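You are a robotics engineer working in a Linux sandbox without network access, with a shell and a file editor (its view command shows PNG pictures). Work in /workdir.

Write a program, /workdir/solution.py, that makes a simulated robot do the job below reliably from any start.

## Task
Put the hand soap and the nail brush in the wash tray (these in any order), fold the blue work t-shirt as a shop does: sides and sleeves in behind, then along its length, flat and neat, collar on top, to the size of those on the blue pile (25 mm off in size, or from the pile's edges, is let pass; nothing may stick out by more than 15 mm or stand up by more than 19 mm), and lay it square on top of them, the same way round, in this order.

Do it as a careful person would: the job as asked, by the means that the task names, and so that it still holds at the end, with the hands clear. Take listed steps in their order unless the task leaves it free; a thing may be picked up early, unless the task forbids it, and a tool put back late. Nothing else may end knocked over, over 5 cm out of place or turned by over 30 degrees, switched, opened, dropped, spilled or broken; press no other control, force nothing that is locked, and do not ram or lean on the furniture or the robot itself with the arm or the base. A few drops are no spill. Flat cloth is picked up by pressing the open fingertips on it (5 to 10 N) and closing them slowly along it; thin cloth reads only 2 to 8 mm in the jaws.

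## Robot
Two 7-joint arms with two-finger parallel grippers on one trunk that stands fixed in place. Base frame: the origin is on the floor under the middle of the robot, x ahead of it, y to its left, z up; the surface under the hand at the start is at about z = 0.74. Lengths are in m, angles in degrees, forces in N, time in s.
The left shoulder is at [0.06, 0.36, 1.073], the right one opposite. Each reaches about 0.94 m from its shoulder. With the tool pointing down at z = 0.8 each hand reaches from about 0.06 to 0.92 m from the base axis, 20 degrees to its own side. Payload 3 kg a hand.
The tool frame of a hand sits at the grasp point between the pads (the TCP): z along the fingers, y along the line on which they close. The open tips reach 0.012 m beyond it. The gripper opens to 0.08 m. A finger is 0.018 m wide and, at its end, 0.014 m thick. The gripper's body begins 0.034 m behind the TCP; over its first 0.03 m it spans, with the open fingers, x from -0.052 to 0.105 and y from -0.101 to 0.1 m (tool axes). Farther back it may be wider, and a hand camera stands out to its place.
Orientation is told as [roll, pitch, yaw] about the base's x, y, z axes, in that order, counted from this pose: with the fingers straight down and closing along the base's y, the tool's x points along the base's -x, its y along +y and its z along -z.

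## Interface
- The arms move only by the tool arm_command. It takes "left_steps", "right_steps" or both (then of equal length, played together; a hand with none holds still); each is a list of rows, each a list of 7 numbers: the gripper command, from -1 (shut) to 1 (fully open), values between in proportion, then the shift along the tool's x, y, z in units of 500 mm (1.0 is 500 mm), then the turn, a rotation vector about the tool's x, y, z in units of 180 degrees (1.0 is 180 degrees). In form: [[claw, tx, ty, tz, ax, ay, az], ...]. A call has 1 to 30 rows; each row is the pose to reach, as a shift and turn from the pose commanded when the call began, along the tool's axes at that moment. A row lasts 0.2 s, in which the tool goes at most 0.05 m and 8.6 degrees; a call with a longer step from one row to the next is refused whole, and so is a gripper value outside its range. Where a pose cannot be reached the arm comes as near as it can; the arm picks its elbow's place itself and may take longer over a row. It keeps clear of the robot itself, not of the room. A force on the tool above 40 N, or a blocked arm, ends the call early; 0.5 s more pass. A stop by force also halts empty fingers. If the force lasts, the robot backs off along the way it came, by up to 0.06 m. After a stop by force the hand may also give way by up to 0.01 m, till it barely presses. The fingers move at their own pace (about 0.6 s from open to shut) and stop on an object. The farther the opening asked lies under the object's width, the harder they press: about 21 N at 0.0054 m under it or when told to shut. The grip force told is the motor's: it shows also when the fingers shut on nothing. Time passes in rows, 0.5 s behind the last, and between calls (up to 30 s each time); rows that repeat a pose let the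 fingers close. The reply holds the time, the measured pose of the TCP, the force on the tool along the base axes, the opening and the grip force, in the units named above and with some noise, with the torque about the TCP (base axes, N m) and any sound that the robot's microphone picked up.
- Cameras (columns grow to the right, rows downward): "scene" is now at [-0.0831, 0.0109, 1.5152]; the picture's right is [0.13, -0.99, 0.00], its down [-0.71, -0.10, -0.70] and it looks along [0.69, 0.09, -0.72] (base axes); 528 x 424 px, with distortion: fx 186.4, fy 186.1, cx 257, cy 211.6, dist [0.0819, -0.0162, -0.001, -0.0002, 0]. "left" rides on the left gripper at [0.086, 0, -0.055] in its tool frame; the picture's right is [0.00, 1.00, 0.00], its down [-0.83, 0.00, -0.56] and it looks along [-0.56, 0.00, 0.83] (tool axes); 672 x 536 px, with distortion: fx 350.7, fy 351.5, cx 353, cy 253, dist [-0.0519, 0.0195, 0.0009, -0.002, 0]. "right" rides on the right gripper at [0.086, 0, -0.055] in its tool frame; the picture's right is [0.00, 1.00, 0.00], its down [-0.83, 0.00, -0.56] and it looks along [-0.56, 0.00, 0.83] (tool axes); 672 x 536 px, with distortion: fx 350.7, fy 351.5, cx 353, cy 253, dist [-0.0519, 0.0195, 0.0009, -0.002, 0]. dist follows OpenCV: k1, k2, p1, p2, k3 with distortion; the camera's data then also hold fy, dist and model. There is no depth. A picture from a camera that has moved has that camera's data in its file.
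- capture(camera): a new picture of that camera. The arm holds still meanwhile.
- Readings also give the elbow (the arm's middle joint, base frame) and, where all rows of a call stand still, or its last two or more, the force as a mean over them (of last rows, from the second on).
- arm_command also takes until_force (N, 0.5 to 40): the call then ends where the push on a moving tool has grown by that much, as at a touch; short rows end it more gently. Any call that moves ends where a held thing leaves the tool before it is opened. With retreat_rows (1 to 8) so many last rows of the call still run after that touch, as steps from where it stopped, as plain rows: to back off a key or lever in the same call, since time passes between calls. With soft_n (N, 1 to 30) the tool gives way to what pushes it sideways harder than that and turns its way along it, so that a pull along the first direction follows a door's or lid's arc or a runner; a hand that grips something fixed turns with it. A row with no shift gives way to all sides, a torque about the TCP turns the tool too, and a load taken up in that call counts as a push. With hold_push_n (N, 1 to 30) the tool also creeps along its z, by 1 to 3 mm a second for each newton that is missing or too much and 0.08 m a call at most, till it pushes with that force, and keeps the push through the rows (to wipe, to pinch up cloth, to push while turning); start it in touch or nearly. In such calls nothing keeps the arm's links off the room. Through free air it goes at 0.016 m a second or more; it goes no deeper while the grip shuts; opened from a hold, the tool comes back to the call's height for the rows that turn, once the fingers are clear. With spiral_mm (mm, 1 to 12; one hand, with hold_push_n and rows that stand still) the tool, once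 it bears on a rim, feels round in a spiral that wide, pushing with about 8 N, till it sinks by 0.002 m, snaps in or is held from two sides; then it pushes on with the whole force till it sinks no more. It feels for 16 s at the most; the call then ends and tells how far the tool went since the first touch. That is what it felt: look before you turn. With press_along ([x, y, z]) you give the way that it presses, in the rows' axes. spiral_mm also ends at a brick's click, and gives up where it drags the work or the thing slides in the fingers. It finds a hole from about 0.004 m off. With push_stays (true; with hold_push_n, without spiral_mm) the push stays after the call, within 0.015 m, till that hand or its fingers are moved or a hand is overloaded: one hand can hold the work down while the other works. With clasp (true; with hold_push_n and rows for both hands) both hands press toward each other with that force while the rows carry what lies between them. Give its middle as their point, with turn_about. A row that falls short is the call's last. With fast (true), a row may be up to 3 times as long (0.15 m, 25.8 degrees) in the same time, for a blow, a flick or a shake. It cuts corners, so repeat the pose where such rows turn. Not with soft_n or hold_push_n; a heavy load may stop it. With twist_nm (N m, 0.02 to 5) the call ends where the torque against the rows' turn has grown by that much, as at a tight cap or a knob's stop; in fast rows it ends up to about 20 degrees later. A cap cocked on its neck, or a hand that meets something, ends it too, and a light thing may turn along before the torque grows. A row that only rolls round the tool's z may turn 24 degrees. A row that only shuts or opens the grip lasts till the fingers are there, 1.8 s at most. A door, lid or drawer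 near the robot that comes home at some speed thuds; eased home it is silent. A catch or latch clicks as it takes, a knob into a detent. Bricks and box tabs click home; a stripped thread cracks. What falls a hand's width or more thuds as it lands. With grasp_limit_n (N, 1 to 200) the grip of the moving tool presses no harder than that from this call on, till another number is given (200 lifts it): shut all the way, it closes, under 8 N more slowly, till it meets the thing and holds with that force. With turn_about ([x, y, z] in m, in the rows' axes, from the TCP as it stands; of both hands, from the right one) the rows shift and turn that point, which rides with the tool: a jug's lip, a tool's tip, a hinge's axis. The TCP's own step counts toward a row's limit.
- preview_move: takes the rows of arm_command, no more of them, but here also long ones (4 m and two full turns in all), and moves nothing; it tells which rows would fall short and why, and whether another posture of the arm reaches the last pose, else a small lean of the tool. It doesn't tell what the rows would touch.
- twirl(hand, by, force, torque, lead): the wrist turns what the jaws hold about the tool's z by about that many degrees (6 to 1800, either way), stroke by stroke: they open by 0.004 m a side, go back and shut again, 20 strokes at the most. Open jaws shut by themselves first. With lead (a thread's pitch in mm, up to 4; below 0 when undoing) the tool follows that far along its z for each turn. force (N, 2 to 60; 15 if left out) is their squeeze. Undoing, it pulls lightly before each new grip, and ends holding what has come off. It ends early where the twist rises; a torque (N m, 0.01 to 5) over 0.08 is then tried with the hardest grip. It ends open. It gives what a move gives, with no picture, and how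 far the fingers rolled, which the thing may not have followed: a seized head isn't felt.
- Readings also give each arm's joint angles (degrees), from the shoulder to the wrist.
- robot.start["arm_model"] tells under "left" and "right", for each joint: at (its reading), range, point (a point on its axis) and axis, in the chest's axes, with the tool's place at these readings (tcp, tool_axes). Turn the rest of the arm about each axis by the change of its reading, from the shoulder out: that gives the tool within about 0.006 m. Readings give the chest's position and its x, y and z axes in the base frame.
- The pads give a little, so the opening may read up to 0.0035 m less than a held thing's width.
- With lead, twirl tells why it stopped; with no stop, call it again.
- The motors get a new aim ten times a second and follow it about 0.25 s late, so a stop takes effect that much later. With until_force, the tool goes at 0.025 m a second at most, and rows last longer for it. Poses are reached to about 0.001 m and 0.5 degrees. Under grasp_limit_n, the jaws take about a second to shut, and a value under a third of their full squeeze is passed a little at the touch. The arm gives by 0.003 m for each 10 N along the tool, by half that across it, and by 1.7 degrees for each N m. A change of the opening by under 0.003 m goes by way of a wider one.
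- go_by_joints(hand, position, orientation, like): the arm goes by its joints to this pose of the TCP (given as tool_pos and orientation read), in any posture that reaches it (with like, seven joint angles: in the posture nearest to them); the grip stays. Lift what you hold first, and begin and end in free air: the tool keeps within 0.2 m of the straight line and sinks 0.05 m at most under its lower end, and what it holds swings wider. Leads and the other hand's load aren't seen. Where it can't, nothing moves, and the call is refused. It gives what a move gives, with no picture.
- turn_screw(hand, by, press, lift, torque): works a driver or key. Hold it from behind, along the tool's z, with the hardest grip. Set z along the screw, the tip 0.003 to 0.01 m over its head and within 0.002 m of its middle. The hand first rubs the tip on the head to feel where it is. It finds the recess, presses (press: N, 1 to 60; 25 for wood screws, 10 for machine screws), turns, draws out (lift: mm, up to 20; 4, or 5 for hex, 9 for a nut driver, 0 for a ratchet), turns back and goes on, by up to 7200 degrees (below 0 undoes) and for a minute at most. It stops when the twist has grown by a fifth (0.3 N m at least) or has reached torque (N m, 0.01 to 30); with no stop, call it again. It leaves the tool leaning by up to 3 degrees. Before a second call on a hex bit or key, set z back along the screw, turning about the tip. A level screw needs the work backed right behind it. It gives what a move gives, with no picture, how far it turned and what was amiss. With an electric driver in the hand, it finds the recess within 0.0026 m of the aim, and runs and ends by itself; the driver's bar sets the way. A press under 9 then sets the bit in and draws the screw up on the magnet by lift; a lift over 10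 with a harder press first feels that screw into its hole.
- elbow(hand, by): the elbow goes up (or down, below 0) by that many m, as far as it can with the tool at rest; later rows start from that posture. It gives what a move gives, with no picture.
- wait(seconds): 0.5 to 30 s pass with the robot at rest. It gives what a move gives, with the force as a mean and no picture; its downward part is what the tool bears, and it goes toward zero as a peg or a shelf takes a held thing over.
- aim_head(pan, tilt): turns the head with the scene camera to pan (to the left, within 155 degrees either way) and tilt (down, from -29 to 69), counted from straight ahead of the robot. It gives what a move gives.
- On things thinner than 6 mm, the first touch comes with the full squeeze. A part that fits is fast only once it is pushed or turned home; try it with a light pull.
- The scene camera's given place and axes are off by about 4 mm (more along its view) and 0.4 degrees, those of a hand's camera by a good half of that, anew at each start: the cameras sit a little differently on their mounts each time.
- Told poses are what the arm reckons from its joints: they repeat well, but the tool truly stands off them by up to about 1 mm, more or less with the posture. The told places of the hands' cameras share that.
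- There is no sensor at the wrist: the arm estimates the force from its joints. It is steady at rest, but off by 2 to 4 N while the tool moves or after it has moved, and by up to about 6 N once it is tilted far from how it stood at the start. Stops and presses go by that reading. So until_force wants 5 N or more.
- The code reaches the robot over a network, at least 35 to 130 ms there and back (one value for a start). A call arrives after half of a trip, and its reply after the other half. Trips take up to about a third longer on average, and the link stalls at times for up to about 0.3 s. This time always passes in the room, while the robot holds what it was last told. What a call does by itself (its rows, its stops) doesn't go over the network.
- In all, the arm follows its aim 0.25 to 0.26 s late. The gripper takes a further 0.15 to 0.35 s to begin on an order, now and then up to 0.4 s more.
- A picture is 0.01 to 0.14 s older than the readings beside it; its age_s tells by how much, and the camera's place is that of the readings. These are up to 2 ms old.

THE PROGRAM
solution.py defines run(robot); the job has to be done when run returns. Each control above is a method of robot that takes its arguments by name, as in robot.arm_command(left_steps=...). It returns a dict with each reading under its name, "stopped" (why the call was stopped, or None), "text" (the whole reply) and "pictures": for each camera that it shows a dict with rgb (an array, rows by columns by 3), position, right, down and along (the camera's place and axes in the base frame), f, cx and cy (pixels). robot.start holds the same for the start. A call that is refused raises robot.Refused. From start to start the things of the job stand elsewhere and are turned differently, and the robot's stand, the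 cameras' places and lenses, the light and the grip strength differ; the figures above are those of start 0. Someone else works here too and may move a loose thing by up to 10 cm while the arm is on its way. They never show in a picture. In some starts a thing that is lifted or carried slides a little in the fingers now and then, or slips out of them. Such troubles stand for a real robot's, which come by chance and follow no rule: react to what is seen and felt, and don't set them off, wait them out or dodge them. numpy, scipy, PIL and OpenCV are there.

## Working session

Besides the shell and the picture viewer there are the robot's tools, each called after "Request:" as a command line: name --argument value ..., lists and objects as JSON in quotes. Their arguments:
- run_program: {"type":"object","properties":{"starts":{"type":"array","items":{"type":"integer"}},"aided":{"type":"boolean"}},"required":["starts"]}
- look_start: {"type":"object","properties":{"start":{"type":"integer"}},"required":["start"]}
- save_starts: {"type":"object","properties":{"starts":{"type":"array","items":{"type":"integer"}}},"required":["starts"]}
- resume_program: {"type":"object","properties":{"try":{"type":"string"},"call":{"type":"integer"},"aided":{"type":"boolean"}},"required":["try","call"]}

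Start 0 reads:
clock: 0.0
left_tool_pos: [0.4649, 0.2451, 1.034]
left_orientation: [0.0, -0.2, 0.0]
left_force: [0.0, 0.0, 0.0]
left_ft_torque: [0.0, 0.0, 0.0]
left_opening: 0.0799
left_grasp_force: 0.0
left_joint angles: [7.5, -19.7, 8.2, 145.2, 3.3, 54.2, 13.2]
left_elbow: [0.0287, 0.352, 1.3981]
right_tool_pos: [0.623, -0.3059, 1.0661]
right_orientation: [0.0, 0.0, 0.0]
right_force: [0.0, 0.0, 0.0]
right_ft_torque: [0.0, 0.0, 0.0]
right_opening: 0.0799
right_grasp_force: 0.1
right_joint angles: [5.4, 3.3, 0.1, 115.2, 0.0, 61.5, 5.5]
right_elbow: [0.16, -0.3502, 1.3841]
chest position: [-0.0002, -0.0001, 1.0728]
chest axes: [[1.0, 0.0, 0.0], [0.0, 1.0, 0.0], [0.0, 0.0, 1.0]]
head pan, tilt: [7.7, 45.7]
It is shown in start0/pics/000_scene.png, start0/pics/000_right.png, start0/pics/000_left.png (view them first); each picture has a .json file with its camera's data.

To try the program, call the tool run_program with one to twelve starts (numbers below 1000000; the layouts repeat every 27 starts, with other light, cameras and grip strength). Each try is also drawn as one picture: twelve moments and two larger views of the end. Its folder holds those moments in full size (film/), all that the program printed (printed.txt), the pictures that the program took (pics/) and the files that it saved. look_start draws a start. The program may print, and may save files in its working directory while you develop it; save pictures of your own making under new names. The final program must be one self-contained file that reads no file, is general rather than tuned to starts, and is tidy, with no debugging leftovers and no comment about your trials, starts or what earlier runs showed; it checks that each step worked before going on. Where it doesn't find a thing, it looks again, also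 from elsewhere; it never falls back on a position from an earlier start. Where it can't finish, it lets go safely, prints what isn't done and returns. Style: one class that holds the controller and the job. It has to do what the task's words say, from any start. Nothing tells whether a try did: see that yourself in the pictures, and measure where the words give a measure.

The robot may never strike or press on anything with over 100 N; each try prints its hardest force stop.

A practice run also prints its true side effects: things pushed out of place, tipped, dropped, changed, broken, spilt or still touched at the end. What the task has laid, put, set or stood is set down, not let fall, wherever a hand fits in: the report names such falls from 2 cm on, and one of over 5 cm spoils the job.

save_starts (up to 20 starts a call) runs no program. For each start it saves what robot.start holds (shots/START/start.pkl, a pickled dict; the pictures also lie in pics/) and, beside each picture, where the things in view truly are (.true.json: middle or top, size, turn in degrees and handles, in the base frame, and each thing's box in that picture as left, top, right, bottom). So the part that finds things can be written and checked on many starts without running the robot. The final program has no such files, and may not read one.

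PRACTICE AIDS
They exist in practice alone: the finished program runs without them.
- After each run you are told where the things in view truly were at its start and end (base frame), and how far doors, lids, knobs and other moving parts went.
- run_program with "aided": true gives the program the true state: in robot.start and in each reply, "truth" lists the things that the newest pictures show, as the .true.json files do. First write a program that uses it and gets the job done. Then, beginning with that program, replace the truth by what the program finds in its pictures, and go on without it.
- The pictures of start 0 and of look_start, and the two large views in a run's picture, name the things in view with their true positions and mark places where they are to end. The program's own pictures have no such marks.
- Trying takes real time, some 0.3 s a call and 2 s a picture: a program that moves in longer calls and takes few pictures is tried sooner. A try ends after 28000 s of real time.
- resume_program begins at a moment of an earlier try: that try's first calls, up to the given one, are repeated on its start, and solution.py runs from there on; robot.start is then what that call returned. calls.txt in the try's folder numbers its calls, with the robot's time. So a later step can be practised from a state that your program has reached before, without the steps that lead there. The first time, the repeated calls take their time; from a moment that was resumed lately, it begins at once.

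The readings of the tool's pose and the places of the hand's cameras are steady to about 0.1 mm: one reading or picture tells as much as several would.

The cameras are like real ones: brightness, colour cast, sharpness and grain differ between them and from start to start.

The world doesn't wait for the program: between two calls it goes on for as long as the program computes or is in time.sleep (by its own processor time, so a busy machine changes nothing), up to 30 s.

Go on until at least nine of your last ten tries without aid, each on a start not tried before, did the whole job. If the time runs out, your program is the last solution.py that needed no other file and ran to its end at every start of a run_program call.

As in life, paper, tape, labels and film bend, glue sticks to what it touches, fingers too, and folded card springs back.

```bash
cd /workdir; ls -laR . | head -50; cat start0/pics/*.json; nproc; free -g; python3 -c "import numpy, scipy, cv2, PIL; print(numpy.__version__, scipy.__version__, cv2.__version__, PIL.__version__)"
```

```text
.:
total 16
drwxr-xr-x  4 agent agent 4096 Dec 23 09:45 .
drwxr-xr-x 22 root  root  4096 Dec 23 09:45 ..
drwxr-xr-x  2 agent agent 4096 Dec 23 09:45 pics
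drwxr-xr-x  3 agent agent 4096 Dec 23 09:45 start0

./pics:
total 8
drwxr-xr-x 2 agent agent 4096 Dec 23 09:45 .
drwxr-xr-x 4 agent agent 4096 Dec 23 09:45 ..

./start0:
total 12
drwxr-xr-x 3 agent agent 4096 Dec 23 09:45 .
drwxr-xr-x 4 agent agent 4096 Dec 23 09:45 ..
drwxr-xr-x 2 agent agent 4096 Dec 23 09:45 pics

./start0/pics:
total 1252
drwxr-xr-x 2 agent agent   4096 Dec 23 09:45 .
drwxr-xr-x 3 agent agent   4096 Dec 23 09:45 ..
-rw-r--r-- 1 agent agent    271 Jan  1  1970 000_left.json
-rw-r--r-- 1 agent agent 454664 Jan  1  1970 000_left.png
-rw-r--r-- 1 agent agent    273 Jan  1  1970 000_right.json
-rw-r--r-- 1 agent agent 515771 Jan  1  1970 000_right.png
-rw-r--r-- 1 agent agent    277 Jan  1  1970 000_scene.json
-rw-r--r-- 1 agent agent 283635 Jan  1  1970 000_scene.png
{"position": [0.3795, 0.2455, 1.0888], "right": [0.0005, 1.0, 0.0006], "down": [0.8264, -0.0008, 0.563], "along": [0.563, 0.0002, -0.8264], "f": 350.7, "cx": 353.0, "cy": 253.0, "fy": 351.5, "dist": [-0.0519, 0.0195, 0.0009, -0.002, 0], "model": "radial", "age_s": 0.089}{"position": [0.537, -0.3057, 1.1202], "right": [0.0002, 1.0, 0.0003], "down": [0.8281, -0.0002, 0.5606], "along": [0.5606, 0.0002, -0.8281], "f": 350.7, "cx": 353.0, "cy": 253.0, "fy": 351.5, "dist": [-0.0519, 0.0195, 0.0009, -0.002, 0], "model": "radial", "age_s": 0.094}{"position": [-0.0831, 0.0109, 1.5152], "right": [0.1341, -0.991, 0.0], "down": [-0.7089, -0.0959, -0.6988], "along": [0.6925, 0.0937, -0.7153], "f": 186.4, "cx": 257.0, "cy": 211.6, "fy": 186.1, "dist": [0.0819, -0.0162, -0.001, -0.0002, 0], "model": "radial", "age_s": 0.077}2
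               total        used        free      shared  buff/cache   available
Mem:               3           0           3           0           0           3
Swap:              0           0           0
2.3.5 1.16.1 4.12.0 12.3.0
```

View /workdir/start0/pics/000_scene.png

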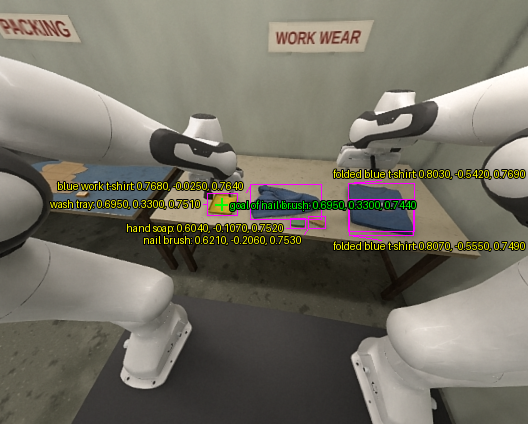

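View /workdir/start0/pics/000_right.png

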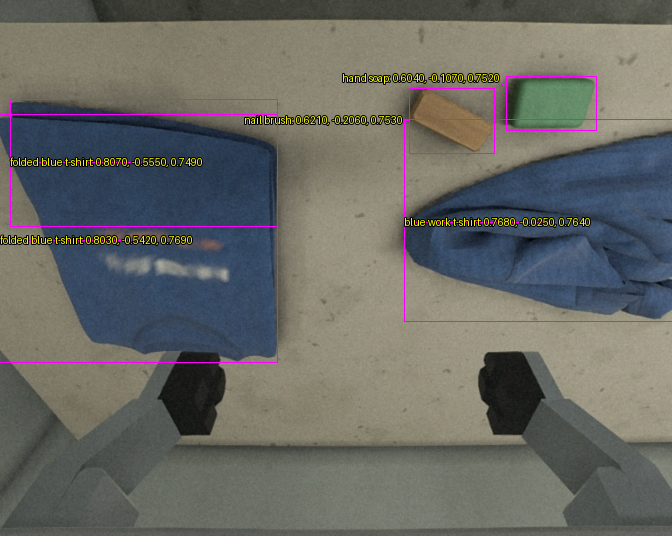

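View /workdir/start0/pics/000_left.png

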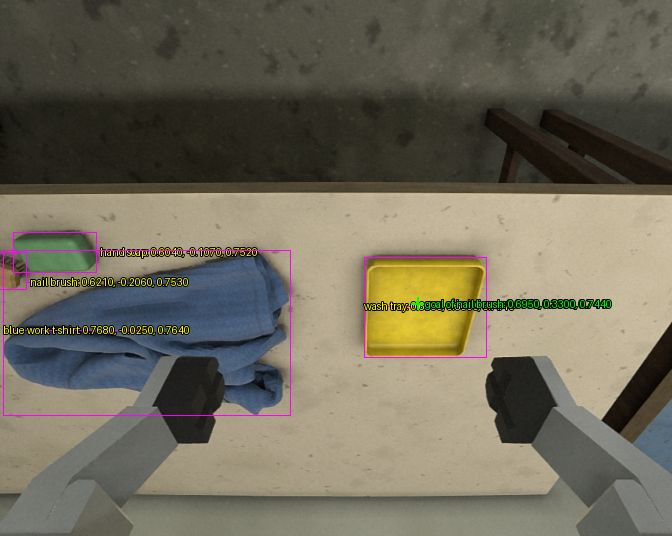

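Request:
save_starts --starts '[0,1,2,3,4,5,6,7,8,9,10,11,12,13,14,15,16,17,18,19]'

```text
shots/0: start.pkl, pics/000_scene.true.json, pics/000_right.true.json, pics/000_left.true.json
shots/1: start.pkl, pics/000_scene.true.json, pics/000_right.true.json, pics/000_left.true.json
shots/2: start.pkl, pics/000_scene.true.json, pics/000_right.true.json, pics/000_left.true.json
shots/3: start.pkl, pics/000_scene.true.json, pics/000_right.true.json, pics/000_left.true.json
shots/4: start.pkl, pics/000_scene.true.json, pics/000_right.true.json, pics/000_left.true.json
shots/5: start.pkl, pics/000_scene.true.json, pics/000_right.true.json, pics/000_left.true.json
shots/6: start.pkl, pics/000_scene.true.json, pics/000_right.true.json, pics/000_left.true.json
shots/7: start.pkl, pics/000_scene.true.json, pics/000_right.true.json, pics/000_left.true.json
shots/8: start.pkl, pics/000_scene.true.json, pics/000_right.true.json, pics/000_left.true.json
shots/9: start.pkl, pics/000_scene.true.json, pics/000_right.true.json, pics/000_left.true.json
shots/10: start.pkl, pics/000_scene.true.json, pics/000_right.true.json, pics/000_left.true.json
shots/11: start.pkl, pics/000_scene.true.json, pics/000_right.true.json, pics/000_left.true.json
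shots/12: start.pkl, pics/000_scene.true.json, pics/000_right.true.json, pics/000_left.true.json
shots/13: start.pkl, pics/000_scene.true.json, pics/000_right.true.json, pics/000_left.true.json
shots/14: start.pkl, pics/000_scene.true.json, pics/000_right.true.json, pics/000_left.true.json
shots/15: start.pkl, pics/000_scene.true.json, pics/000_right.true.json, pics/000_left.true.json
shots/16: start.pkl, pics/000_scene.true.json, pics/000_right.true.json, pics/000_left.true.json
shots/17: start.pkl, pics/000_scene.true.json, pics/000_right.true.json, pics/000_left.true.json
shots/18: start.pkl, pics/000_scene.true.json, pics/000_right.true.json, pics/000_left.true.json
shots/19: start.pkl, pics/000_scene.true.json, pics/000_right.true.json, pics/000_left.true.json
```

Request:
save_starts --starts '[20,21,22,23,24,25,26,27,28]'

```text
shots/20: start.pkl, pics/000_scene.true.json, pics/000_right.true.json, pics/000_left.true.json
shots/21: start.pkl, pics/000_scene.true.json, pics/000_right.true.json, pics/000_left.true.json
shots/22: start.pkl, pics/000_scene.true.json, pics/000_right.true.json, pics/000_left.true.json
shots/23: start.pkl, pics/000_scene.true.json, pics/000_right.true.json, pics/000_left.true.json
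shots/24: start.pkl, pics/000_scene.true.json, pics/000_right.true.json, pics/000_left.true.json
shots/25: start.pkl, pics/000_scene.true.json, pics/000_right.true.json, pics/000_left.true.json
shots/26: start.pkl, pics/000_scene.true.json, pics/000_right.true.json, pics/000_left.true.json
shots/27: start.pkl, pics/000_scene.true.json, pics/000_right.true.json, pics/000_left.true.json
shots/28: start.pkl, pics/000_scene.true.json, pics/000_right.true.json, pics/000_left.true.json
```

Request:
look_start --start 1

```text
clock: 0.0
left_tool_pos: [0.6166, 0.2527, 1.0452]
left_orientation: [0.0, 0.0, 0.0]
left_force: [0.0, 0.0, 0.0]
left_ft_torque: [0.0, 0.0, 0.0]
left_opening: 0.0801
left_grasp_force: 0.1
left_joint angles: [6.3, 4.6, 4.7, 116.7, -0.5, 58.7, 11.2]
left_elbow: [0.1661, 0.3407, 1.381]
right_tool_pos: [0.5258, -0.3027, 1.0311]
right_orientation: [0.0, 0.0, 0.0]
right_force: [0.0, 0.0, 0.0]
right_ft_torque: [0.0, 0.0, 0.0]
right_opening: 0.0801
right_grasp_force: 0.1
right_joint angles: [2.3, -10.7, 4.6, 136.9, 1.0, 53.8, 6.2]
right_elbow: [0.0819, -0.3521, 1.3989]
chest position: [-0.0001, 0.0001, 1.0731]
chest axes: [[1.0, 0.0, 0.0], [0.0, 1.0, 0.0], [0.0, 0.0, 1.0]]
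head pan, tilt: [0.8, 44.0]
pictures: runs/003_start1/pics/000_scene.png, runs/003_start1/pics/000_right.png, runs/003_start1/pics/000_left.png
```

```bash
cd /workdir; ls shots/0 shots/0/pics; cat shots/0/pics/000_scene.true.json; echo; python3 -c "
import pickle
d=pickle.load(open('shots/0/start.pkl','rb'))
for k,v in d.items():
    if k=='pictures':
        for c,p in v.items(): print(c,{a:(b if a!='rgb' else b.shape) for a,b in p.items()})
    else: print(k,':',v)
"
```

```text
shots/0:
pics
start.pkl

shots/0/pics:
000_left.json
000_left.png
000_left.true.json
000_right.json
000_right.png
000_right.true.json
000_scene.json
000_scene.png
000_scene.true.json
{"time_s": 0.0, "things": [{"name": "hand soap", "centre": [0.604, -0.107, 0.752], "size": [0.075, 0.046, 0.024], "yaw": -89.0, "tilt": 0, "foot_top_z": [0.74, 0.764], "box": [290, 218, 305, 228]}, {"name": "wash tray", "top": [0.695, 0.33, 0.744], "size": [0.134, 0.154], "yaw": -90.0}, {"name": "nail brush", "centre": [0.621, -0.206, 0.753], "size": [0.084, 0.032, 0.026], "yaw": -115.0, "tilt": 0, "foot_top_z": [0.74, 0.766], "box": [308, 216, 325, 228]}, {"name": "blue work t-shirt", "centre": [0.768, -0.025, 0.764], "corners": [[0.797, -0.212, 0.749], [0.835, 0.141, 0.783], [0.605, 0.129, 0.742], [0.745, -0.239, 0.753]], "top_z": 0.812, "own_corners": [[0.737, 0.151, 0.75], [0.764, 0.064, 0.741], [0.823, 0.102, 0.741], [0.798, 0.022, 0.784]], "lies_open": 0.22, "neck": [0.762, 0.011, 0.776], "box": [250, 184, 321, 219]}, {"name": "wash tray", "centre": [0.695, 0.33, 0.751], "size": [0.14, 0.16, 0.022], "yaw": -90.0, "tilt": 0, "foot_top_z": [0.74, 0.762], "box": [207, 193, 237, 215]}, {"name": "folded blue t-shirt", "centre": [0.803, -0.542, 0.769], "size": [0.286, 0.372, 0.02], "yaw": -97.0, "tilt": 0, "foot_top_z":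 [0.76, 0.779], "box": [348, 183, 414, 231]}, {"name": "folded blue t-shirt", "centre": [0.807, -0.555, 0.749], "size": [0.286, 0.372, 0.02], "yaw": -99.0, "tilt": 0, "foot_top_z": [0.736, 0.762], "box": [349, 199, 413, 235]}]}
stopped : None
text : clock: 0.0
left_tool_pos: [0.4649, 0.2451, 1.034]
left_orientation: [0.0, -0.2, 0.0]
left_force: [0.0, 0.0, 0.0]
left_ft_torque: [0.0, 0.0, 0.0]
left_opening: 0.0799
left_grasp_force: 0.0
left_joint angles: [7.5, -19.7, 8.2, 145.2, 3.3, 54.2, 13.2]
left_elbow: [0.0287, 0.352, 1.3981]
right_tool_pos: [0.623, -0.3059, 1.0661]
right_orientation: [0.0, 0.0, 0.0]
right_force: [0.0, 0.0, 0.0]
right_ft_torque: [0.0, 0.0, 0.0]
right_opening: 0.0799
right_grasp_force: 0.1
right_joint angles: [5.4, 3.3, 0.1, 115.2, 0.0, 61.5, 5.5]
right_elbow: [0.16, -0.3502, 1.3841]
chest position: [-0.0002, -0.0001, 1.0728]
chest axes: [[1.0, 0.0, 0.0], [0.0, 1.0, 0.0], [0.0, 0.0, 1.0]]
head pan, tilt: [7.7, 45.7]
clock : 0.0
left_tool_pos : [0.4649, 0.2451, 1.034]
left_orientation : [0.0, -0.2, 0.0]
left_force : [0.0, 0.0, 0.0]
left_ft_torque : [0.0, 0.0, 0.0]
left_opening : 0.0799
left_grasp_force : 0.0
left_joint angles : [7.5, -19.7, 8.2, 145.2, 3.3, 54.2, 13.2]
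left_elbow : [0.0287, 0.352, 1.3981]
right_tool_pos : [0.623, -0.3059, 1.0661]
right_orientation : [0.0, 0.0, 0.0]
right_force : [0.0, 0.0, 0.0]
right_ft_torque : [0.0, 0.0, 0.0]
right_opening : 0.0799
right_grasp_force : 0.1
right_joint angles : [5.4, 3.3, 0.1, 115.2, 0.0, 61.5, 5.5]
right_elbow : [0.16, -0.3502, 1.3841]
chest position : [-0.0002, -0.0001, 1.0728]
chest axes : [[1.0, 0.0, 0.0], [0.0, 1.0, 0.0], [0.0, 0.0, 1.0]]
head pan, tilt : [7.7, 45.7]
scene {'position': array([-0.0831,  0.0109,  1.5152]), 'right': array([ 0.1341, -0.991 ,  0.    ]), 'down': array([-0.7089, -0.0959, -0.6988]), 'along': array([ 0.6925,  0.0937, -0.7153]), 'f': 186.4, 'cx': 257.0, 'cy': 211.6, 'fy': 186.1, 'dist': array([ 0.0819, -0.0162, -0.001 , -0.0002,  0.    ]), 'model': 'radial', 'age_s': 0.077, 'rgb': (424, 528, 3)}
right {'position': array([ 0.537 , -0.3057,  1.1202]), 'right': array([2.e-04, 1.e+00, 3.e-04]), 'down': array([ 8.281e-01, -2.000e-04,  5.606e-01]), 'along': array([ 5.606e-01,  2.000e-04, -8.281e-01]), 'f': 350.7, 'cx': 353.0, 'cy': 253.0, 'fy': 351.5, 'dist': array([-0.0519,  0.0195,  0.0009, -0.002 ,  0.    ]), 'model': 'radial', 'age_s': 0.094, 'rgb': (536, 672, 3)}
left {'position': array([0.3795, 0.2455, 1.0888]), 'right': array([5.e-04, 1.e+00, 6.e-04]), 'down': array([ 8.264e-01, -8.000e-04,  5.630e-01]), 'along': array([ 5.630e-01,  2.000e-04, -8.264e-01]), 'f': 350.7, 'cx': 353.0, 'cy': 253.0, 'fy': 351.5, 'dist': array([-0.0519,  0.0195,  0.0009, -0.002 ,  0.    ]), 'model': 'radial', 'age_s': 0.089, 'rgb': (536, 672, 3)}
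arm_model : {'left': {'at': [7.5, -19.66, 8.16, 145.21, 3.32, 54.16, 13.23], 'range': [[-164.0, 164.0], [-99.0, 99.0], [-164.0, 164.0], [6.0, 174.0], [-164.0, 164.0], [-33.0, 179.0], [-209.0, 119.0]], 'point': [[0.06, 0.36, 0.0], [0.06, 0.36, 0.0], [-0.0454, 0.3739, 0.2976], [0.0293, 0.3522, 0.3251], [0.3786, 0.2652, 0.1679], [0.3786, 0.2652, 0.1679], [0.4646, 0.245, 0.0611]], 'axis': [[0.0, 0.0, -1.0], [0.1305, 0.9915, 0.0], [0.3335, -0.0439, -0.9417], [0.2617, 0.964, 0.0477], [-0.7906, 0.1857, 0.5834], [0.2292, 0.9734, 0.0007], [-0.0027, 0.0, 1.0]], 'slides': [False, False, False, False, False, False, False], 'tcp': [0.4648, 0.245, -0.0389], 'tool_axes': [[-1.0, 0.0002, -0.0027], [0.0002, 1.0, 0.0], [0.0027, 0.0, -1.0]]}, 'right': {'at': [5.42, 3.33, 0.08, 115.15, -0.01, 61.52, 5.49], 'range': [[-164.0, 164.0], [-99.0, 99.0], [-164.0, 164.0], [6.0, 174.0], [-164.0, 164.0], [-33.0, 179.0], [-209.0, 119.0]], 'point': [[0.06, -0.36, 0.0], [0.06, -0.36, 0.0], [0.0783, -0.3583, 0.3155], [0.1603, -0.3504, 0.3107], [0.5354, -0.3143, 0.2], [0.5354, -0.3143, 0.2], [0.623, -0.3058, 0.093]], 'axis': [[0.0, 0.0, 1.0], [-0.0944, 0.9955, 0.0], [0.0578, 0.0055, 0.9983], [-0.0958, 0.9954, 0.0001], [0.8749, 0.0842, -0.4769], [-0.0959, 0.9954, -0.0001], [-0.0001, -0.0001, -1.0]], 'slides': [False, False, False, False, False, False, False], 'tcp': [0.623, -0.3058, -0.007], 'tool_axes': [[-1.0, -0.0002, 0.0001], [-0.0002, 1.0, -0.0001], [-0.0001, -0.0001, -1.0]]}}
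```

```bash
cd /workdir; mkdir -p tmp; python3 -c "
import pickle,cv2,numpy as np
for part in range(3):
    rows=[]
    for s in range(part*9,part*9+9):
        d=pickle.load(open(f'shots/{s}/start.pkl','rb'))
        im=d['pictures']['scene']['rgb'][120:290,130:470].copy()
        im=cv2.resize(im,None,fx=1.9,fy=1.9,interpolation=cv2.INTER_CUBIC)
        cv2.putText(im,str(s),(5,25),0,0.9,(255,255,0),2)
        rows.append(im)
    g=np.vstack([np.hstack(rows[i*3:i*3+3]) for i in range(3)])
    cv2.imwrite(f'tmp/sc{part}.png',g[:,:,::-1])
"
```

```text
(no output)
```

View /workdir/tmp/sc0.png

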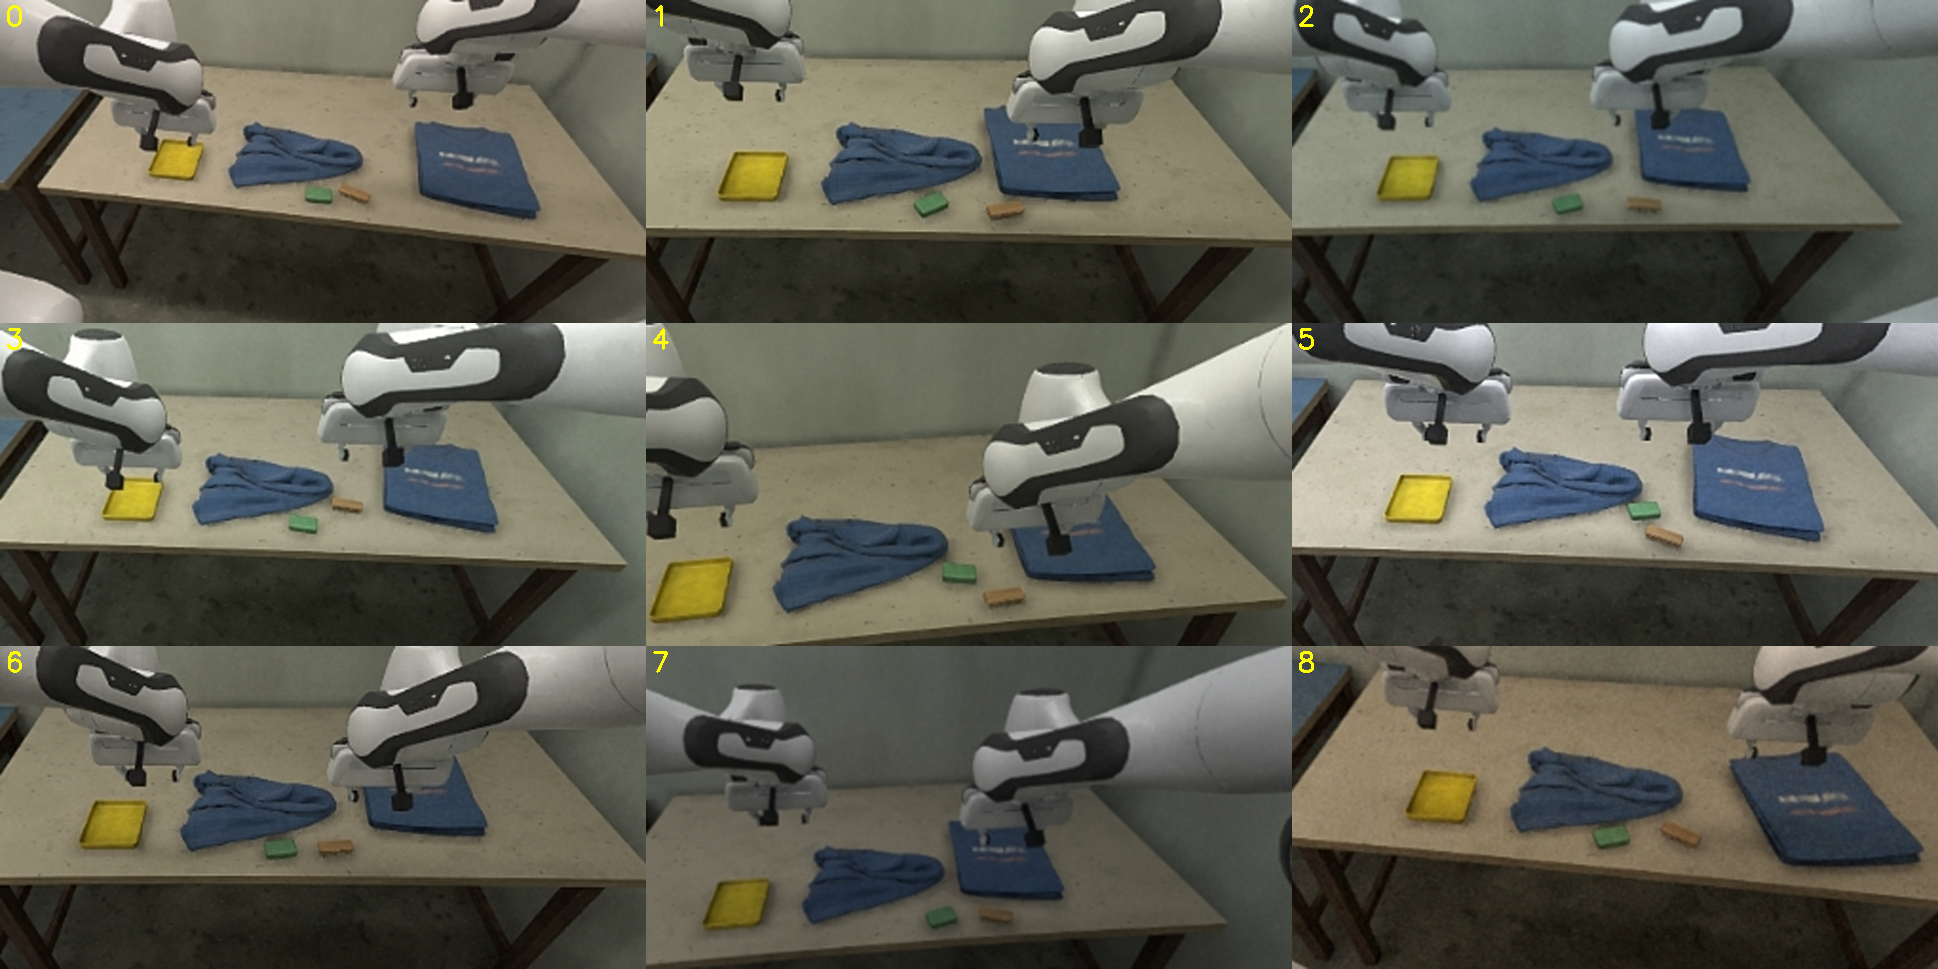

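View /workdir/tmp/sc1.png

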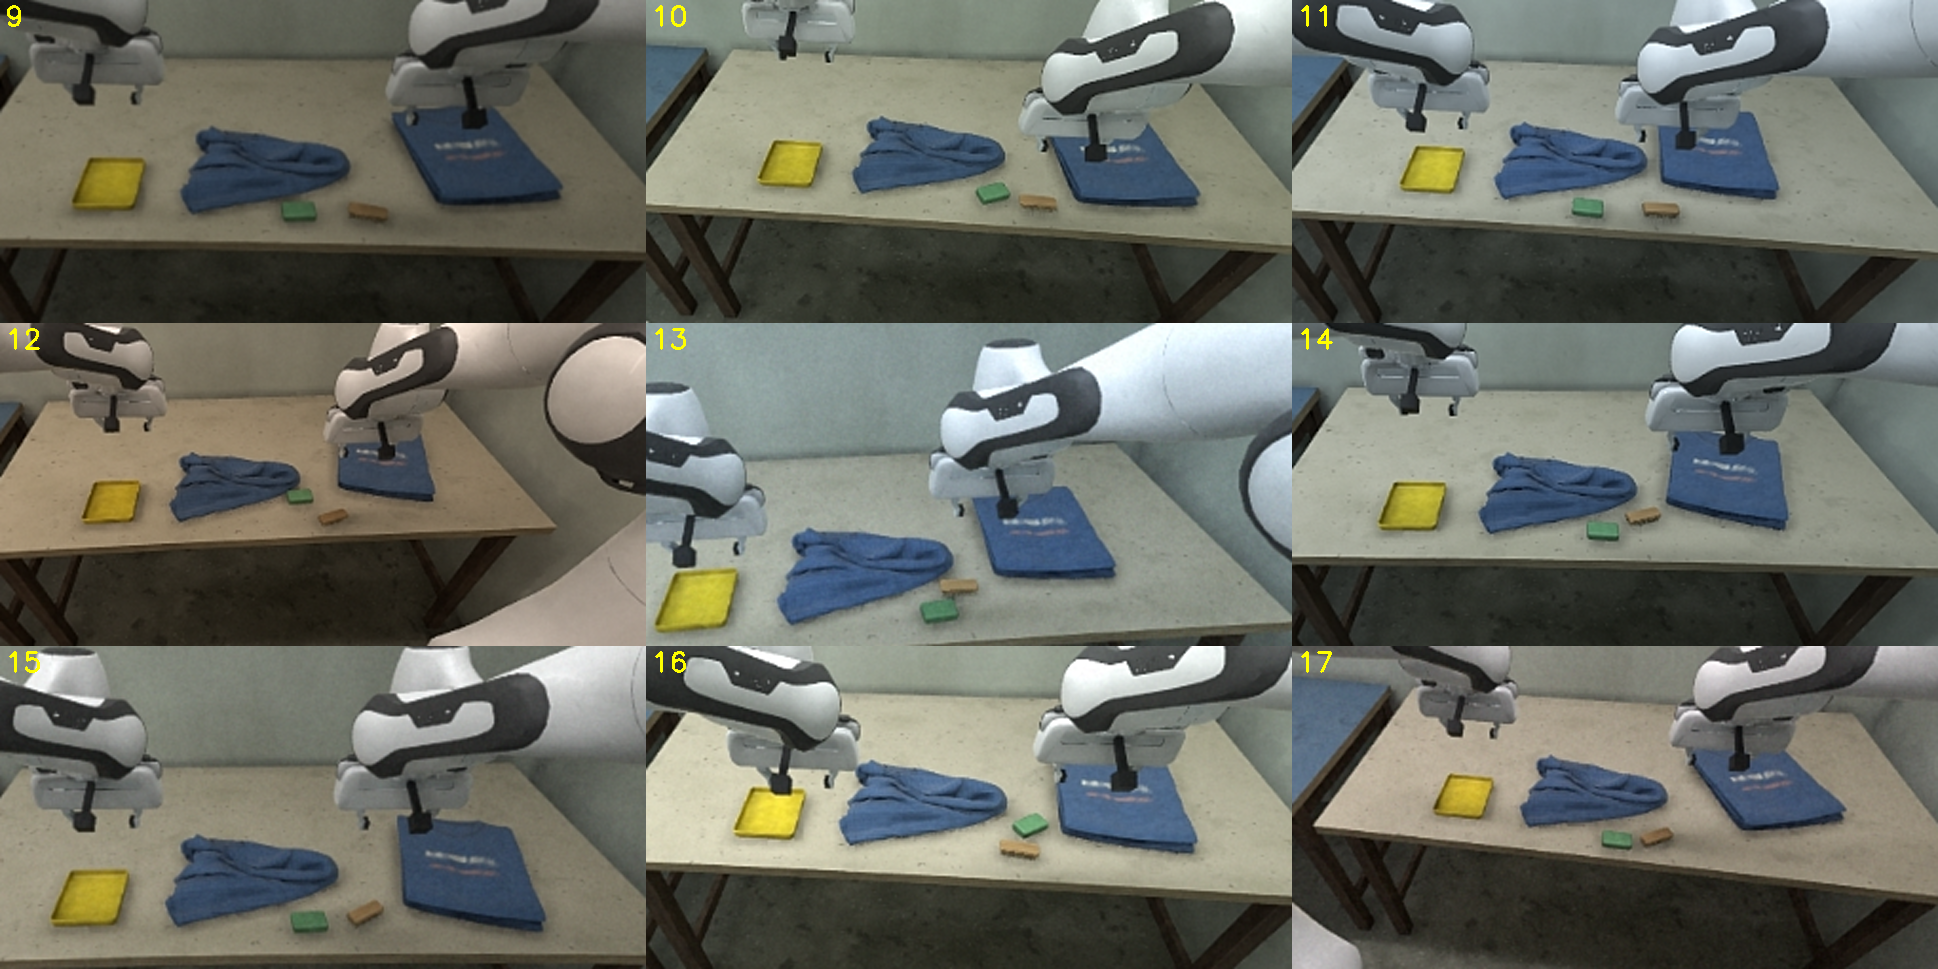

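```bash
cd /workdir; python3 -c "
import json,pickle
for s in range(29):
    T={}
    for c in ['scene','left','right']:
        for t in json.load(open(f'shots/{s}/pics/000_{c}.true.json'))['things']:
            k=(t['name'],tuple(t.get('centre',t.get('top'))))
            T[k]=t
    d=pickle.load(open(f'shots/{s}/start.pkl','rb'))
    o=[]
    for (n,c),t in T.items():
        if 'top' in t: continue
        if n=='blue work t-shirt': o.append(f'SH{list(c)} open{t[\"lies_open\"]} top{t[\"top_z\"]}')
        else: o.append(f'{n[:6]}{list(c)} {t[\"yaw\"]:.0f}'+(f' {t[\"size\"]}' if s<4 or n.startswith('fold') else ''))
    print(s,' | '.join(o))
"
```

```text
0 hand s[0.604, -0.107, 0.752] -89 [0.075, 0.046, 0.024] | nail b[0.621, -0.206, 0.753] -115 [0.084, 0.032, 0.026] | SH[0.768, -0.025, 0.764] open0.22 top0.812 | wash t[0.695, 0.33, 0.751] -90 [0.14, 0.16, 0.022] | folded[0.803, -0.542, 0.769] -97 [0.286, 0.372, 0.02] | folded[0.807, -0.555, 0.749] -99 [0.286, 0.372, 0.02]
1 hand s[0.606, -0.103, 0.752] -61 [0.075, 0.046, 0.024] | nail b[0.589, -0.272, 0.753] -77 [0.084, 0.032, 0.026] | SH[0.768, -0.025, 0.764] open0.22 top0.812 | wash t[0.695, 0.33, 0.751] -90 [0.14, 0.16, 0.022] | folded[0.821, -0.409, 0.769] -90 [0.286, 0.372, 0.02] | folded[0.827, -0.418, 0.749] -93 [0.286, 0.372, 0.02]
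2 hand s[0.591, -0.099, 0.752] -73 [0.075, 0.046, 0.024] | nail b[0.585, -0.294, 0.753] -99 [0.084, 0.032, 0.026] | SH[0.768, -0.025, 0.764] open0.22 top0.812 | wash t[0.695, 0.33, 0.751] -90 [0.14, 0.16, 0.022]
3 hand s[0.617, -0.145, 0.752] -98 [0.075, 0.046, 0.024] | nail b[0.69, -0.271, 0.753] -102 [0.084, 0.032, 0.026] | SH[0.768, -0.025, 0.764] open0.22 top0.812 | wash t[0.695, 0.33, 0.751] -90 [0.14, 0.16, 0.022]
4 hand s[0.667, -0.247, 0.752] -103 | nail b[0.585, -0.322, 0.753] -85 | SH[0.768, -0.025, 0.764] open0.22 top0.812 | wash t[0.695, 0.33, 0.751] -90
5 hand s[0.675, -0.236, 0.752] -81 | nail b[0.591, -0.269, 0.753] -115 | SH[0.768, -0.025, 0.764] open0.22 top0.812 | wash t[0.695, 0.33, 0.751] -90
6 hand s[0.608, -0.086, 0.752] -81 | nail b[0.61, -0.217, 0.753] -84 | SH[0.768, -0.025, 0.764] open0.22 top0.812 | wash t[0.695, 0.33, 0.751] -90 | folded[0.85, -0.462, 0.769] -94 [0.286, 0.372, 0.02]
7 hand s[0.593, -0.199, 0.752] -76 | nail b[0.585, -0.336, 0.753] -104 | SH[0.768, -0.025, 0.764] open0.22 top0.812 | wash t[0.695, 0.33, 0.751] -90 | folded[0.831, -0.421, 0.769] -96 [0.286, 0.372, 0.02]
8 hand s[0.609, -0.075, 0.752] -69 | nail b[0.633, -0.225, 0.753] -119 | SH[0.768, -0.025, 0.764] open0.22 top0.812 | wash t[0.695, 0.33, 0.751] -90 | folded[0.776, -0.525, 0.769] -78 [0.286, 0.372, 0.02] | folded[0.781, -0.526, 0.749] -81 [0.286, 0.372, 0.02]
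9 hand s[0.613, -0.108, 0.752] -87 | nail b[0.612, -0.259, 0.753] -103 | SH[0.768, -0.025, 0.764] open0.22 top0.812 | wash t[0.695, 0.33, 0.751] -90 | folded[0.835, -0.532, 0.769] -82 [0.286, 0.372, 0.02] | folded[0.839, -0.531, 0.749] -84 [0.286, 0.372, 0.02]
10 hand s[0.626, -0.198, 0.752] -69 | nail b[0.6, -0.3, 0.753] -94 | SH[0.768, -0.025, 0.764] open0.22 top0.812 | wash t[0.695, 0.33, 0.751] -90 | folded[0.8, -0.516, 0.769] -84 [0.286, 0.372, 0.02] | folded[0.805, -0.518, 0.749] -87 [0.286, 0.372, 0.02]
11 hand s[0.588, -0.08, 0.752] -93 | nail b[0.592, -0.254, 0.753] -89 | SH[0.768, -0.025, 0.764] open0.22 top0.812 | wash t[0.695, 0.33, 0.751] -90
12 hand s[0.681, -0.228, 0.752] -87 | nail b[0.59, -0.306, 0.753] -72 | SH[0.768, -0.025, 0.764] open0.22 top0.812 | wash t[0.695, 0.33, 0.751] -90 | folded[0.853, -0.525, 0.769] -104 [0.286, 0.372, 0.02] | folded[0.854, -0.529, 0.749] -106 [0.286, 0.372, 0.02]
13 hand s[0.607, -0.181, 0.752] -85 | nail b[0.669, -0.236, 0.753] -92 | SH[0.768, -0.025, 0.764] open0.22 top0.812 | wash t[0.695, 0.33, 0.751] -90
14 hand s[0.614, -0.141, 0.752] -93 | nail b[0.663, -0.243, 0.753] -73 | SH[0.768, -0.025, 0.764] open0.22 top0.812 | wash t[0.695, 0.33, 0.751] -90
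15 hand s[0.609, -0.152, 0.752] -86 | nail b[0.629, -0.276, 0.753] -60 | SH[0.768, -0.025, 0.764] open0.22 top0.812 | wash t[0.695, 0.33, 0.751] -90
16 hand s[0.689, -0.287, 0.752] -58 | nail b[0.61, -0.25, 0.753] -99 | SH[0.768, -0.025, 0.764] open0.22 top0.812 | wash t[0.695, 0.33, 0.751] -90
17 hand s[0.587, -0.104, 0.752] -91 | nail b[0.609, -0.202, 0.753] -60 | SH[0.768, -0.025, 0.764] open0.22 top0.812 | wash t[0.695, 0.33, 0.751] -90
18 hand s[0.626, -0.149, 0.752] -121 | nail b[0.606, -0.277, 0.753] -99 | SH[0.768, -0.025, 0.764] open0.22 top0.812 | wash t[0.695, 0.33, 0.751] -90
19 hand s[0.69, -0.267, 0.752] -82 | nail b[0.608, -0.252, 0.753] -92 | SH[0.768, -0.025, 0.764] open0.22 top0.812 | wash t[0.695, 0.33, 0.751] -90 | folded[0.792, -0.533, 0.769] -93 [0.286, 0.372, 0.02] | folded[0.797, -0.545, 0.749] -95 [0.286, 0.372, 0.02]
20 hand s[0.702, -0.267, 0.752] -94 | nail b[0.605, -0.313, 0.753] -93 | SH[0.768, -0.025, 0.764] open0.22 top0.812 | wash t[0.695, 0.33, 0.751] -90
21 hand s[0.601, -0.145, 0.752] -121 | nail b[0.658, -0.279, 0.753] -94 | SH[0.768, -0.025, 0.764] open0.22 top0.812 | wash t[0.695, 0.33, 0.751] -90 | folded[0.828, -0.5, 0.769] -95 [0.286, 0.372, 0.02]
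22 hand s[0.615, -0.183, 0.752] -90 | nail b[0.586, -0.337, 0.753] -103 | SH[0.768, -0.025, 0.764] open0.22 top0.812 | wash t[0.695, 0.33, 0.751] -90 | folded[0.835, -0.419, 0.769] -85 [0.286, 0.372, 0.02] | folded[0.84, -0.423, 0.749] -88 [0.286, 0.372, 0.02]
23 hand s[0.6, -0.197, 0.752] -108 | nail b[0.571, -0.304, 0.753] -96 | SH[0.768, -0.025, 0.764] open0.22 top0.812 | wash t[0.695, 0.33, 0.751] -90
24 hand s[0.631, -0.197, 0.752] -110 | nail b[0.721, -0.306, 0.753] -86 | SH[0.768, -0.025, 0.764] open0.22 top0.812 | wash t[0.695, 0.33, 0.751] -90
25 hand s[0.582, 0.018, 0.752] -83 | nail b[0.615, -0.149, 0.753] -72 | SH[0.768, 0.075, 0.764] open0.22 top0.812 | wash t[0.695, 0.43, 0.751] -90
26 hand s[0.63, -0.143, 0.752] -93 | nail b[0.674, -0.286, 0.753] -93 | SH[0.768, -0.025, 0.764] open0.22 top0.812 | wash t[0.695, 0.33, 0.751] -90
27 hand s[0.604, -0.108, 0.752] -89 | nail b[0.621, -0.207, 0.753] -115 | SH[0.768, -0.025, 0.764] open0.22 top0.812 | wash t[0.695, 0.33, 0.751] -90
28 hand s[0.606, -0.103, 0.752] -61 | nail b[0.589, -0.272, 0.753] -77 | SH[0.768, -0.025, 0.764] open0.22 top0.812 | wash t[0.695, 0.33, 0.751] -90 | folded[0.821, -0.41, 0.769] -90 [0.286, 0.372, 0.02] | folded[0.827, -0.419, 0.749] -93 [0.286, 0.372, 0.02]
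```

```bash
which gcc g++ cc clang rustc go tcc ffmpeg; python3 --version; pip list 2>/dev/null | head -60; df -h /workdir | tail -1
```

```text
Python 3.13.15
/dev/vda        252G  1.5G   80G   2% /which: no gcc in (/usr/local/sbin:/usr/local/bin:/usr/sbin:/usr/bin:/sbin:/bin)
which: no g++ in (/usr/local/sbin:/usr/local/bin:/usr/sbin:/usr/bin:/sbin:/bin)
which: no cc in (/usr/local/sbin:/usr/local/bin:/usr/sbin:/usr/bin:/sbin:/bin)
which: no clang in (/usr/local/sbin:/usr/local/bin:/usr/sbin:/usr/bin:/sbin:/bin)
which: no rustc in (/usr/local/sbin:/usr/local/bin:/usr/sbin:/usr/bin:/sbin:/bin)
which: no go in (/usr/local/sbin:/usr/local/bin:/usr/sbin:/usr/bin:/sbin:/bin)
which: no tcc in (/usr/local/sbin:/usr/local/bin:/usr/sbin:/usr/bin:/sbin:/bin)
which: no ffmpeg in (/usr/local/sbin:/usr/local/bin:/usr/sbin:/usr/bin:/sbin:/bin)
```

```bash
cd /workdir; mkdir -p dev; cat > dev/base.py <<'EOF'
import json, pickle, time
import cv2
import numpy as np
from scipy.spatial.transform import Rotation as Rot, Slerp

R0 = np.diag([-1.0, 1.0, -1.0])
HANDS = ("left", "right")
SHOULDER = {"left": np.array([0.06, 0.36, 1.073]), "right": np.array([0.06, -0.36, 1.073])}


def rpy(r=0, p=0, y=0):
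    return Rot.from_euler("xyz", [r, p, y], degrees=True).as_matrix() @ R0


def to_rpy(R):
    return Rot.from_matrix(R @ R0.T).as_euler("xyz", degrees=True)


def down(yaw=0, lean=0, toward=0):
    """fingers down, turned by yaw, tips leaning by lean toward the azimuth toward"""
    a = np.radians(toward)
    axis = np.array([np.sin(a), -np.cos(a), 0.0])
    return Rot.from_rotvec(axis * np.radians(lean)).as_matrix() @ rpy(0, 0, yaw)


def V(*a):
    return np.array(a, float)


class Bot:
    def __init__(self, robot):
        self.r = robot
        self.s = robot.start
        self.cmd = {h: self.pose(h) for h in HANDS}
        self.claw = {h: (1.0 if self.s[h + "_opening"] > 0.07 else -1.0 if self.s[h + "_opening"] < 0.02 else self.s[h + "_opening"] / 0.04 - 1) for h in HANDS}
        self.n = 0
        self.t0 = time.time()
        self.log = []

    def pose(self, h):
        return np.array(self.s[h + "_tool_pos"], float), rpy(*self.s[h + "_orientation"])

    def say(self, tag=""):
        s = self.s
        print(f"[{tag}] t={s['clock']:.1f} real={time.time()-self.t0:.0f} stop={s['stopped']}")
        for h in HANDS:
            print("   ", h[0], s[h + "_tool_pos"], s[h + "_orientation"], "F", s[h + "_force"], "op", s[h + "_opening"], "q", [round(q) for q in s[h + "_joint angles"]])

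    def shirt(self, s=None):
        s = s or self.s
        t = s.get("truth")
        if t is None:
            return None
        things = t["things"] if isinstance(t, dict) else t
        for x in things:
            if x.get("name") == "blue work t-shirt":
                return x

    def snap(self, cam, tag=""):
        s = self.r.capture(camera=cam)
        self.s = s
        p = s["pictures"][cam]
        sh = self.shirt(s)
        print("snap", cam, tag, {k: sh[k] for k in sh if k in ("own_corners", "neck", "lies_open", "top_z")} if sh else "")
        return p

    def play(self, paths, **kw):
        """paths: hand -> list of (pos, R, claw)"""
        n = max(len(p) for p in paths.values())
        for i in range(0, n, 30):
            args = {}
            for h, path in paths.items():
                path = list(path) + [path[-1]] * (n - len(path))
                p0, Rc = self.cmd[h]
                args[h + "_steps"] = [[float(c), *(Rc.T @ (p - p0) / 0.5), *(Rot.from_matrix(Rc.T @ R).as_rotvec() / np.pi)] for p, R, c in path[i:i + 30]]
                last = path[i:i + 30][-1]
                self.cmd[h] = (last[0], last[1])
                self.claw[h] = last[2]
            self.s = self.r.arm_command(**{k: np.array(v).tolist() for k, v in args.items()}, **kw)
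            bad = self.s["stopped"] is not None
            for h in paths:
                p, R = self.pose(h)
                if bad or kw.get("hold_push_n") or np.linalg.norm(p - self.cmd[h][0]) > 0.006 or Rot.from_matrix(R.T @ self.cmd[h][1]).magnitude() > 0.04:
                    if not bad and not kw:
                        print("   !! short", h, np.round(p - self.cmd[h][0], 3), round(np.degrees(Rot.from_matrix(R.T @ self.cmd[h][1]).magnitude()), 1), self.s["text"][:200].split("clock")[0])
                    self.cmd[h] = (p, R)
            if bad:
                break
        return self.s

    def move(self, left=None, right=None, step=0.04, turn=8.0, **kw):
        """each: list of waypoints (pos, R, claw); None entries keep the last value"""
        W = {h: ([w] if isinstance(w, tuple) else w) for h, w in (("left", left), ("right", right)) if w is not None}
        m = max(len(w) for w in W.values())
        cur = {h: (*self.cmd[h], self.claw[h]) for h in W}
        paths = {h: [] for h in W}
        for k in range(m):
            nxt = {}
            n = 1
            for h, w in W.items():
                t = tuple(w[min(k, len(w) - 1)]) + (None, None)
                p = cur[h][0] if t[0] is None else np.array(t[0], float)
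                R = cur[h][1] if t[1] is None else t[1]
                c = cur[h][2] if t[2] is None else t[2]
                nxt[h] = (p, R, c)
                n = max(n, int(np.ceil(np.linalg.norm(p - cur[h][0]) / step)), int(np.ceil(np.degrees(Rot.from_matrix(cur[h][1].T @ R).magnitude()) / turn)))
            for h in W:
                rv = Rot.from_matrix(cur[h][1].T @ nxt[h][1]).as_rotvec()
                for i in range(1, n + 1):
                    u = i / n
                    paths[h].append((cur[h][0] * (1 - u) + nxt[h][0] * u, cur[h][1] @ Rot.from_rotvec(rv * u).as_matrix(), nxt[h][2]))
            cur = nxt
        return self.play(paths, **kw)

    def go(self, h, *w, **kw):
        return self.move(**{h: list(w)}, **kw)

    def sync(self, s):
        self.s = s
        self.cmd = {h: self.pose(h) for h in HANDS}

    def pinch(self, h, push=7, rows=8):
        p, R = self.cmd[h]
        c0 = self.claw[h]
        self.play({h: [(p, R, c0)] * 2 + [(p, R, c0 + (-1 - c0) * (i + 1) / rows) for i in range(rows)] + [(p, R, -1)] * 2}, hold_push_n=push)
EOF
cat > dev/mk.sh <<'EOF'
#!/bin/bash
cat /workdir/dev/base.py "$@" > /workdir/solution.py
EOF
chmod +x dev/mk.sh
cat > dev/e1.py <<'EOF'

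def run(robot):
    b = Bot(robot)
    print(robot.start.get("truth"))
    b.move(left=(V(0.55, 0.15, 1.3), down(0, 0)), right=(V(0.6, -0.45, 1.3), down(0, 0)))
    b.say("up"); print(b.s["text"]); print(b.s.keys(), b.s["pictures"].keys())
    b.snap("left"); b.snap("right"); b.say()
    b.move(left=(V(0.62, 0.05, 1.0), down(0, 0)))
    b.snap("left"); b.say()
    b.move(left=(V(0.5, 0.4, 1.3), down(0, 0)), right=(V(0.76, -0.2, 0.85), down(90, 0)))
    b.say("above")
    b.go("right", (V(0.76, -0.2, 0.72), None), until_force=6)
    b.say("touch"); print(b.s["text"])
    b.pinch("right")
    b.say("pinch"); print(b.s["text"])
    b.snap("right")
    b.go("right", (V(0.72, -0.05, 1.05), None), (V(0.6, -0.0, 1.35), None))
    b.say("lift")
    b.snap("scene"); b.snap("left"); b.snap("right")
    b.say("end")
EOF
dev/mk.sh dev/e1.py
```

```text
(no output)
```

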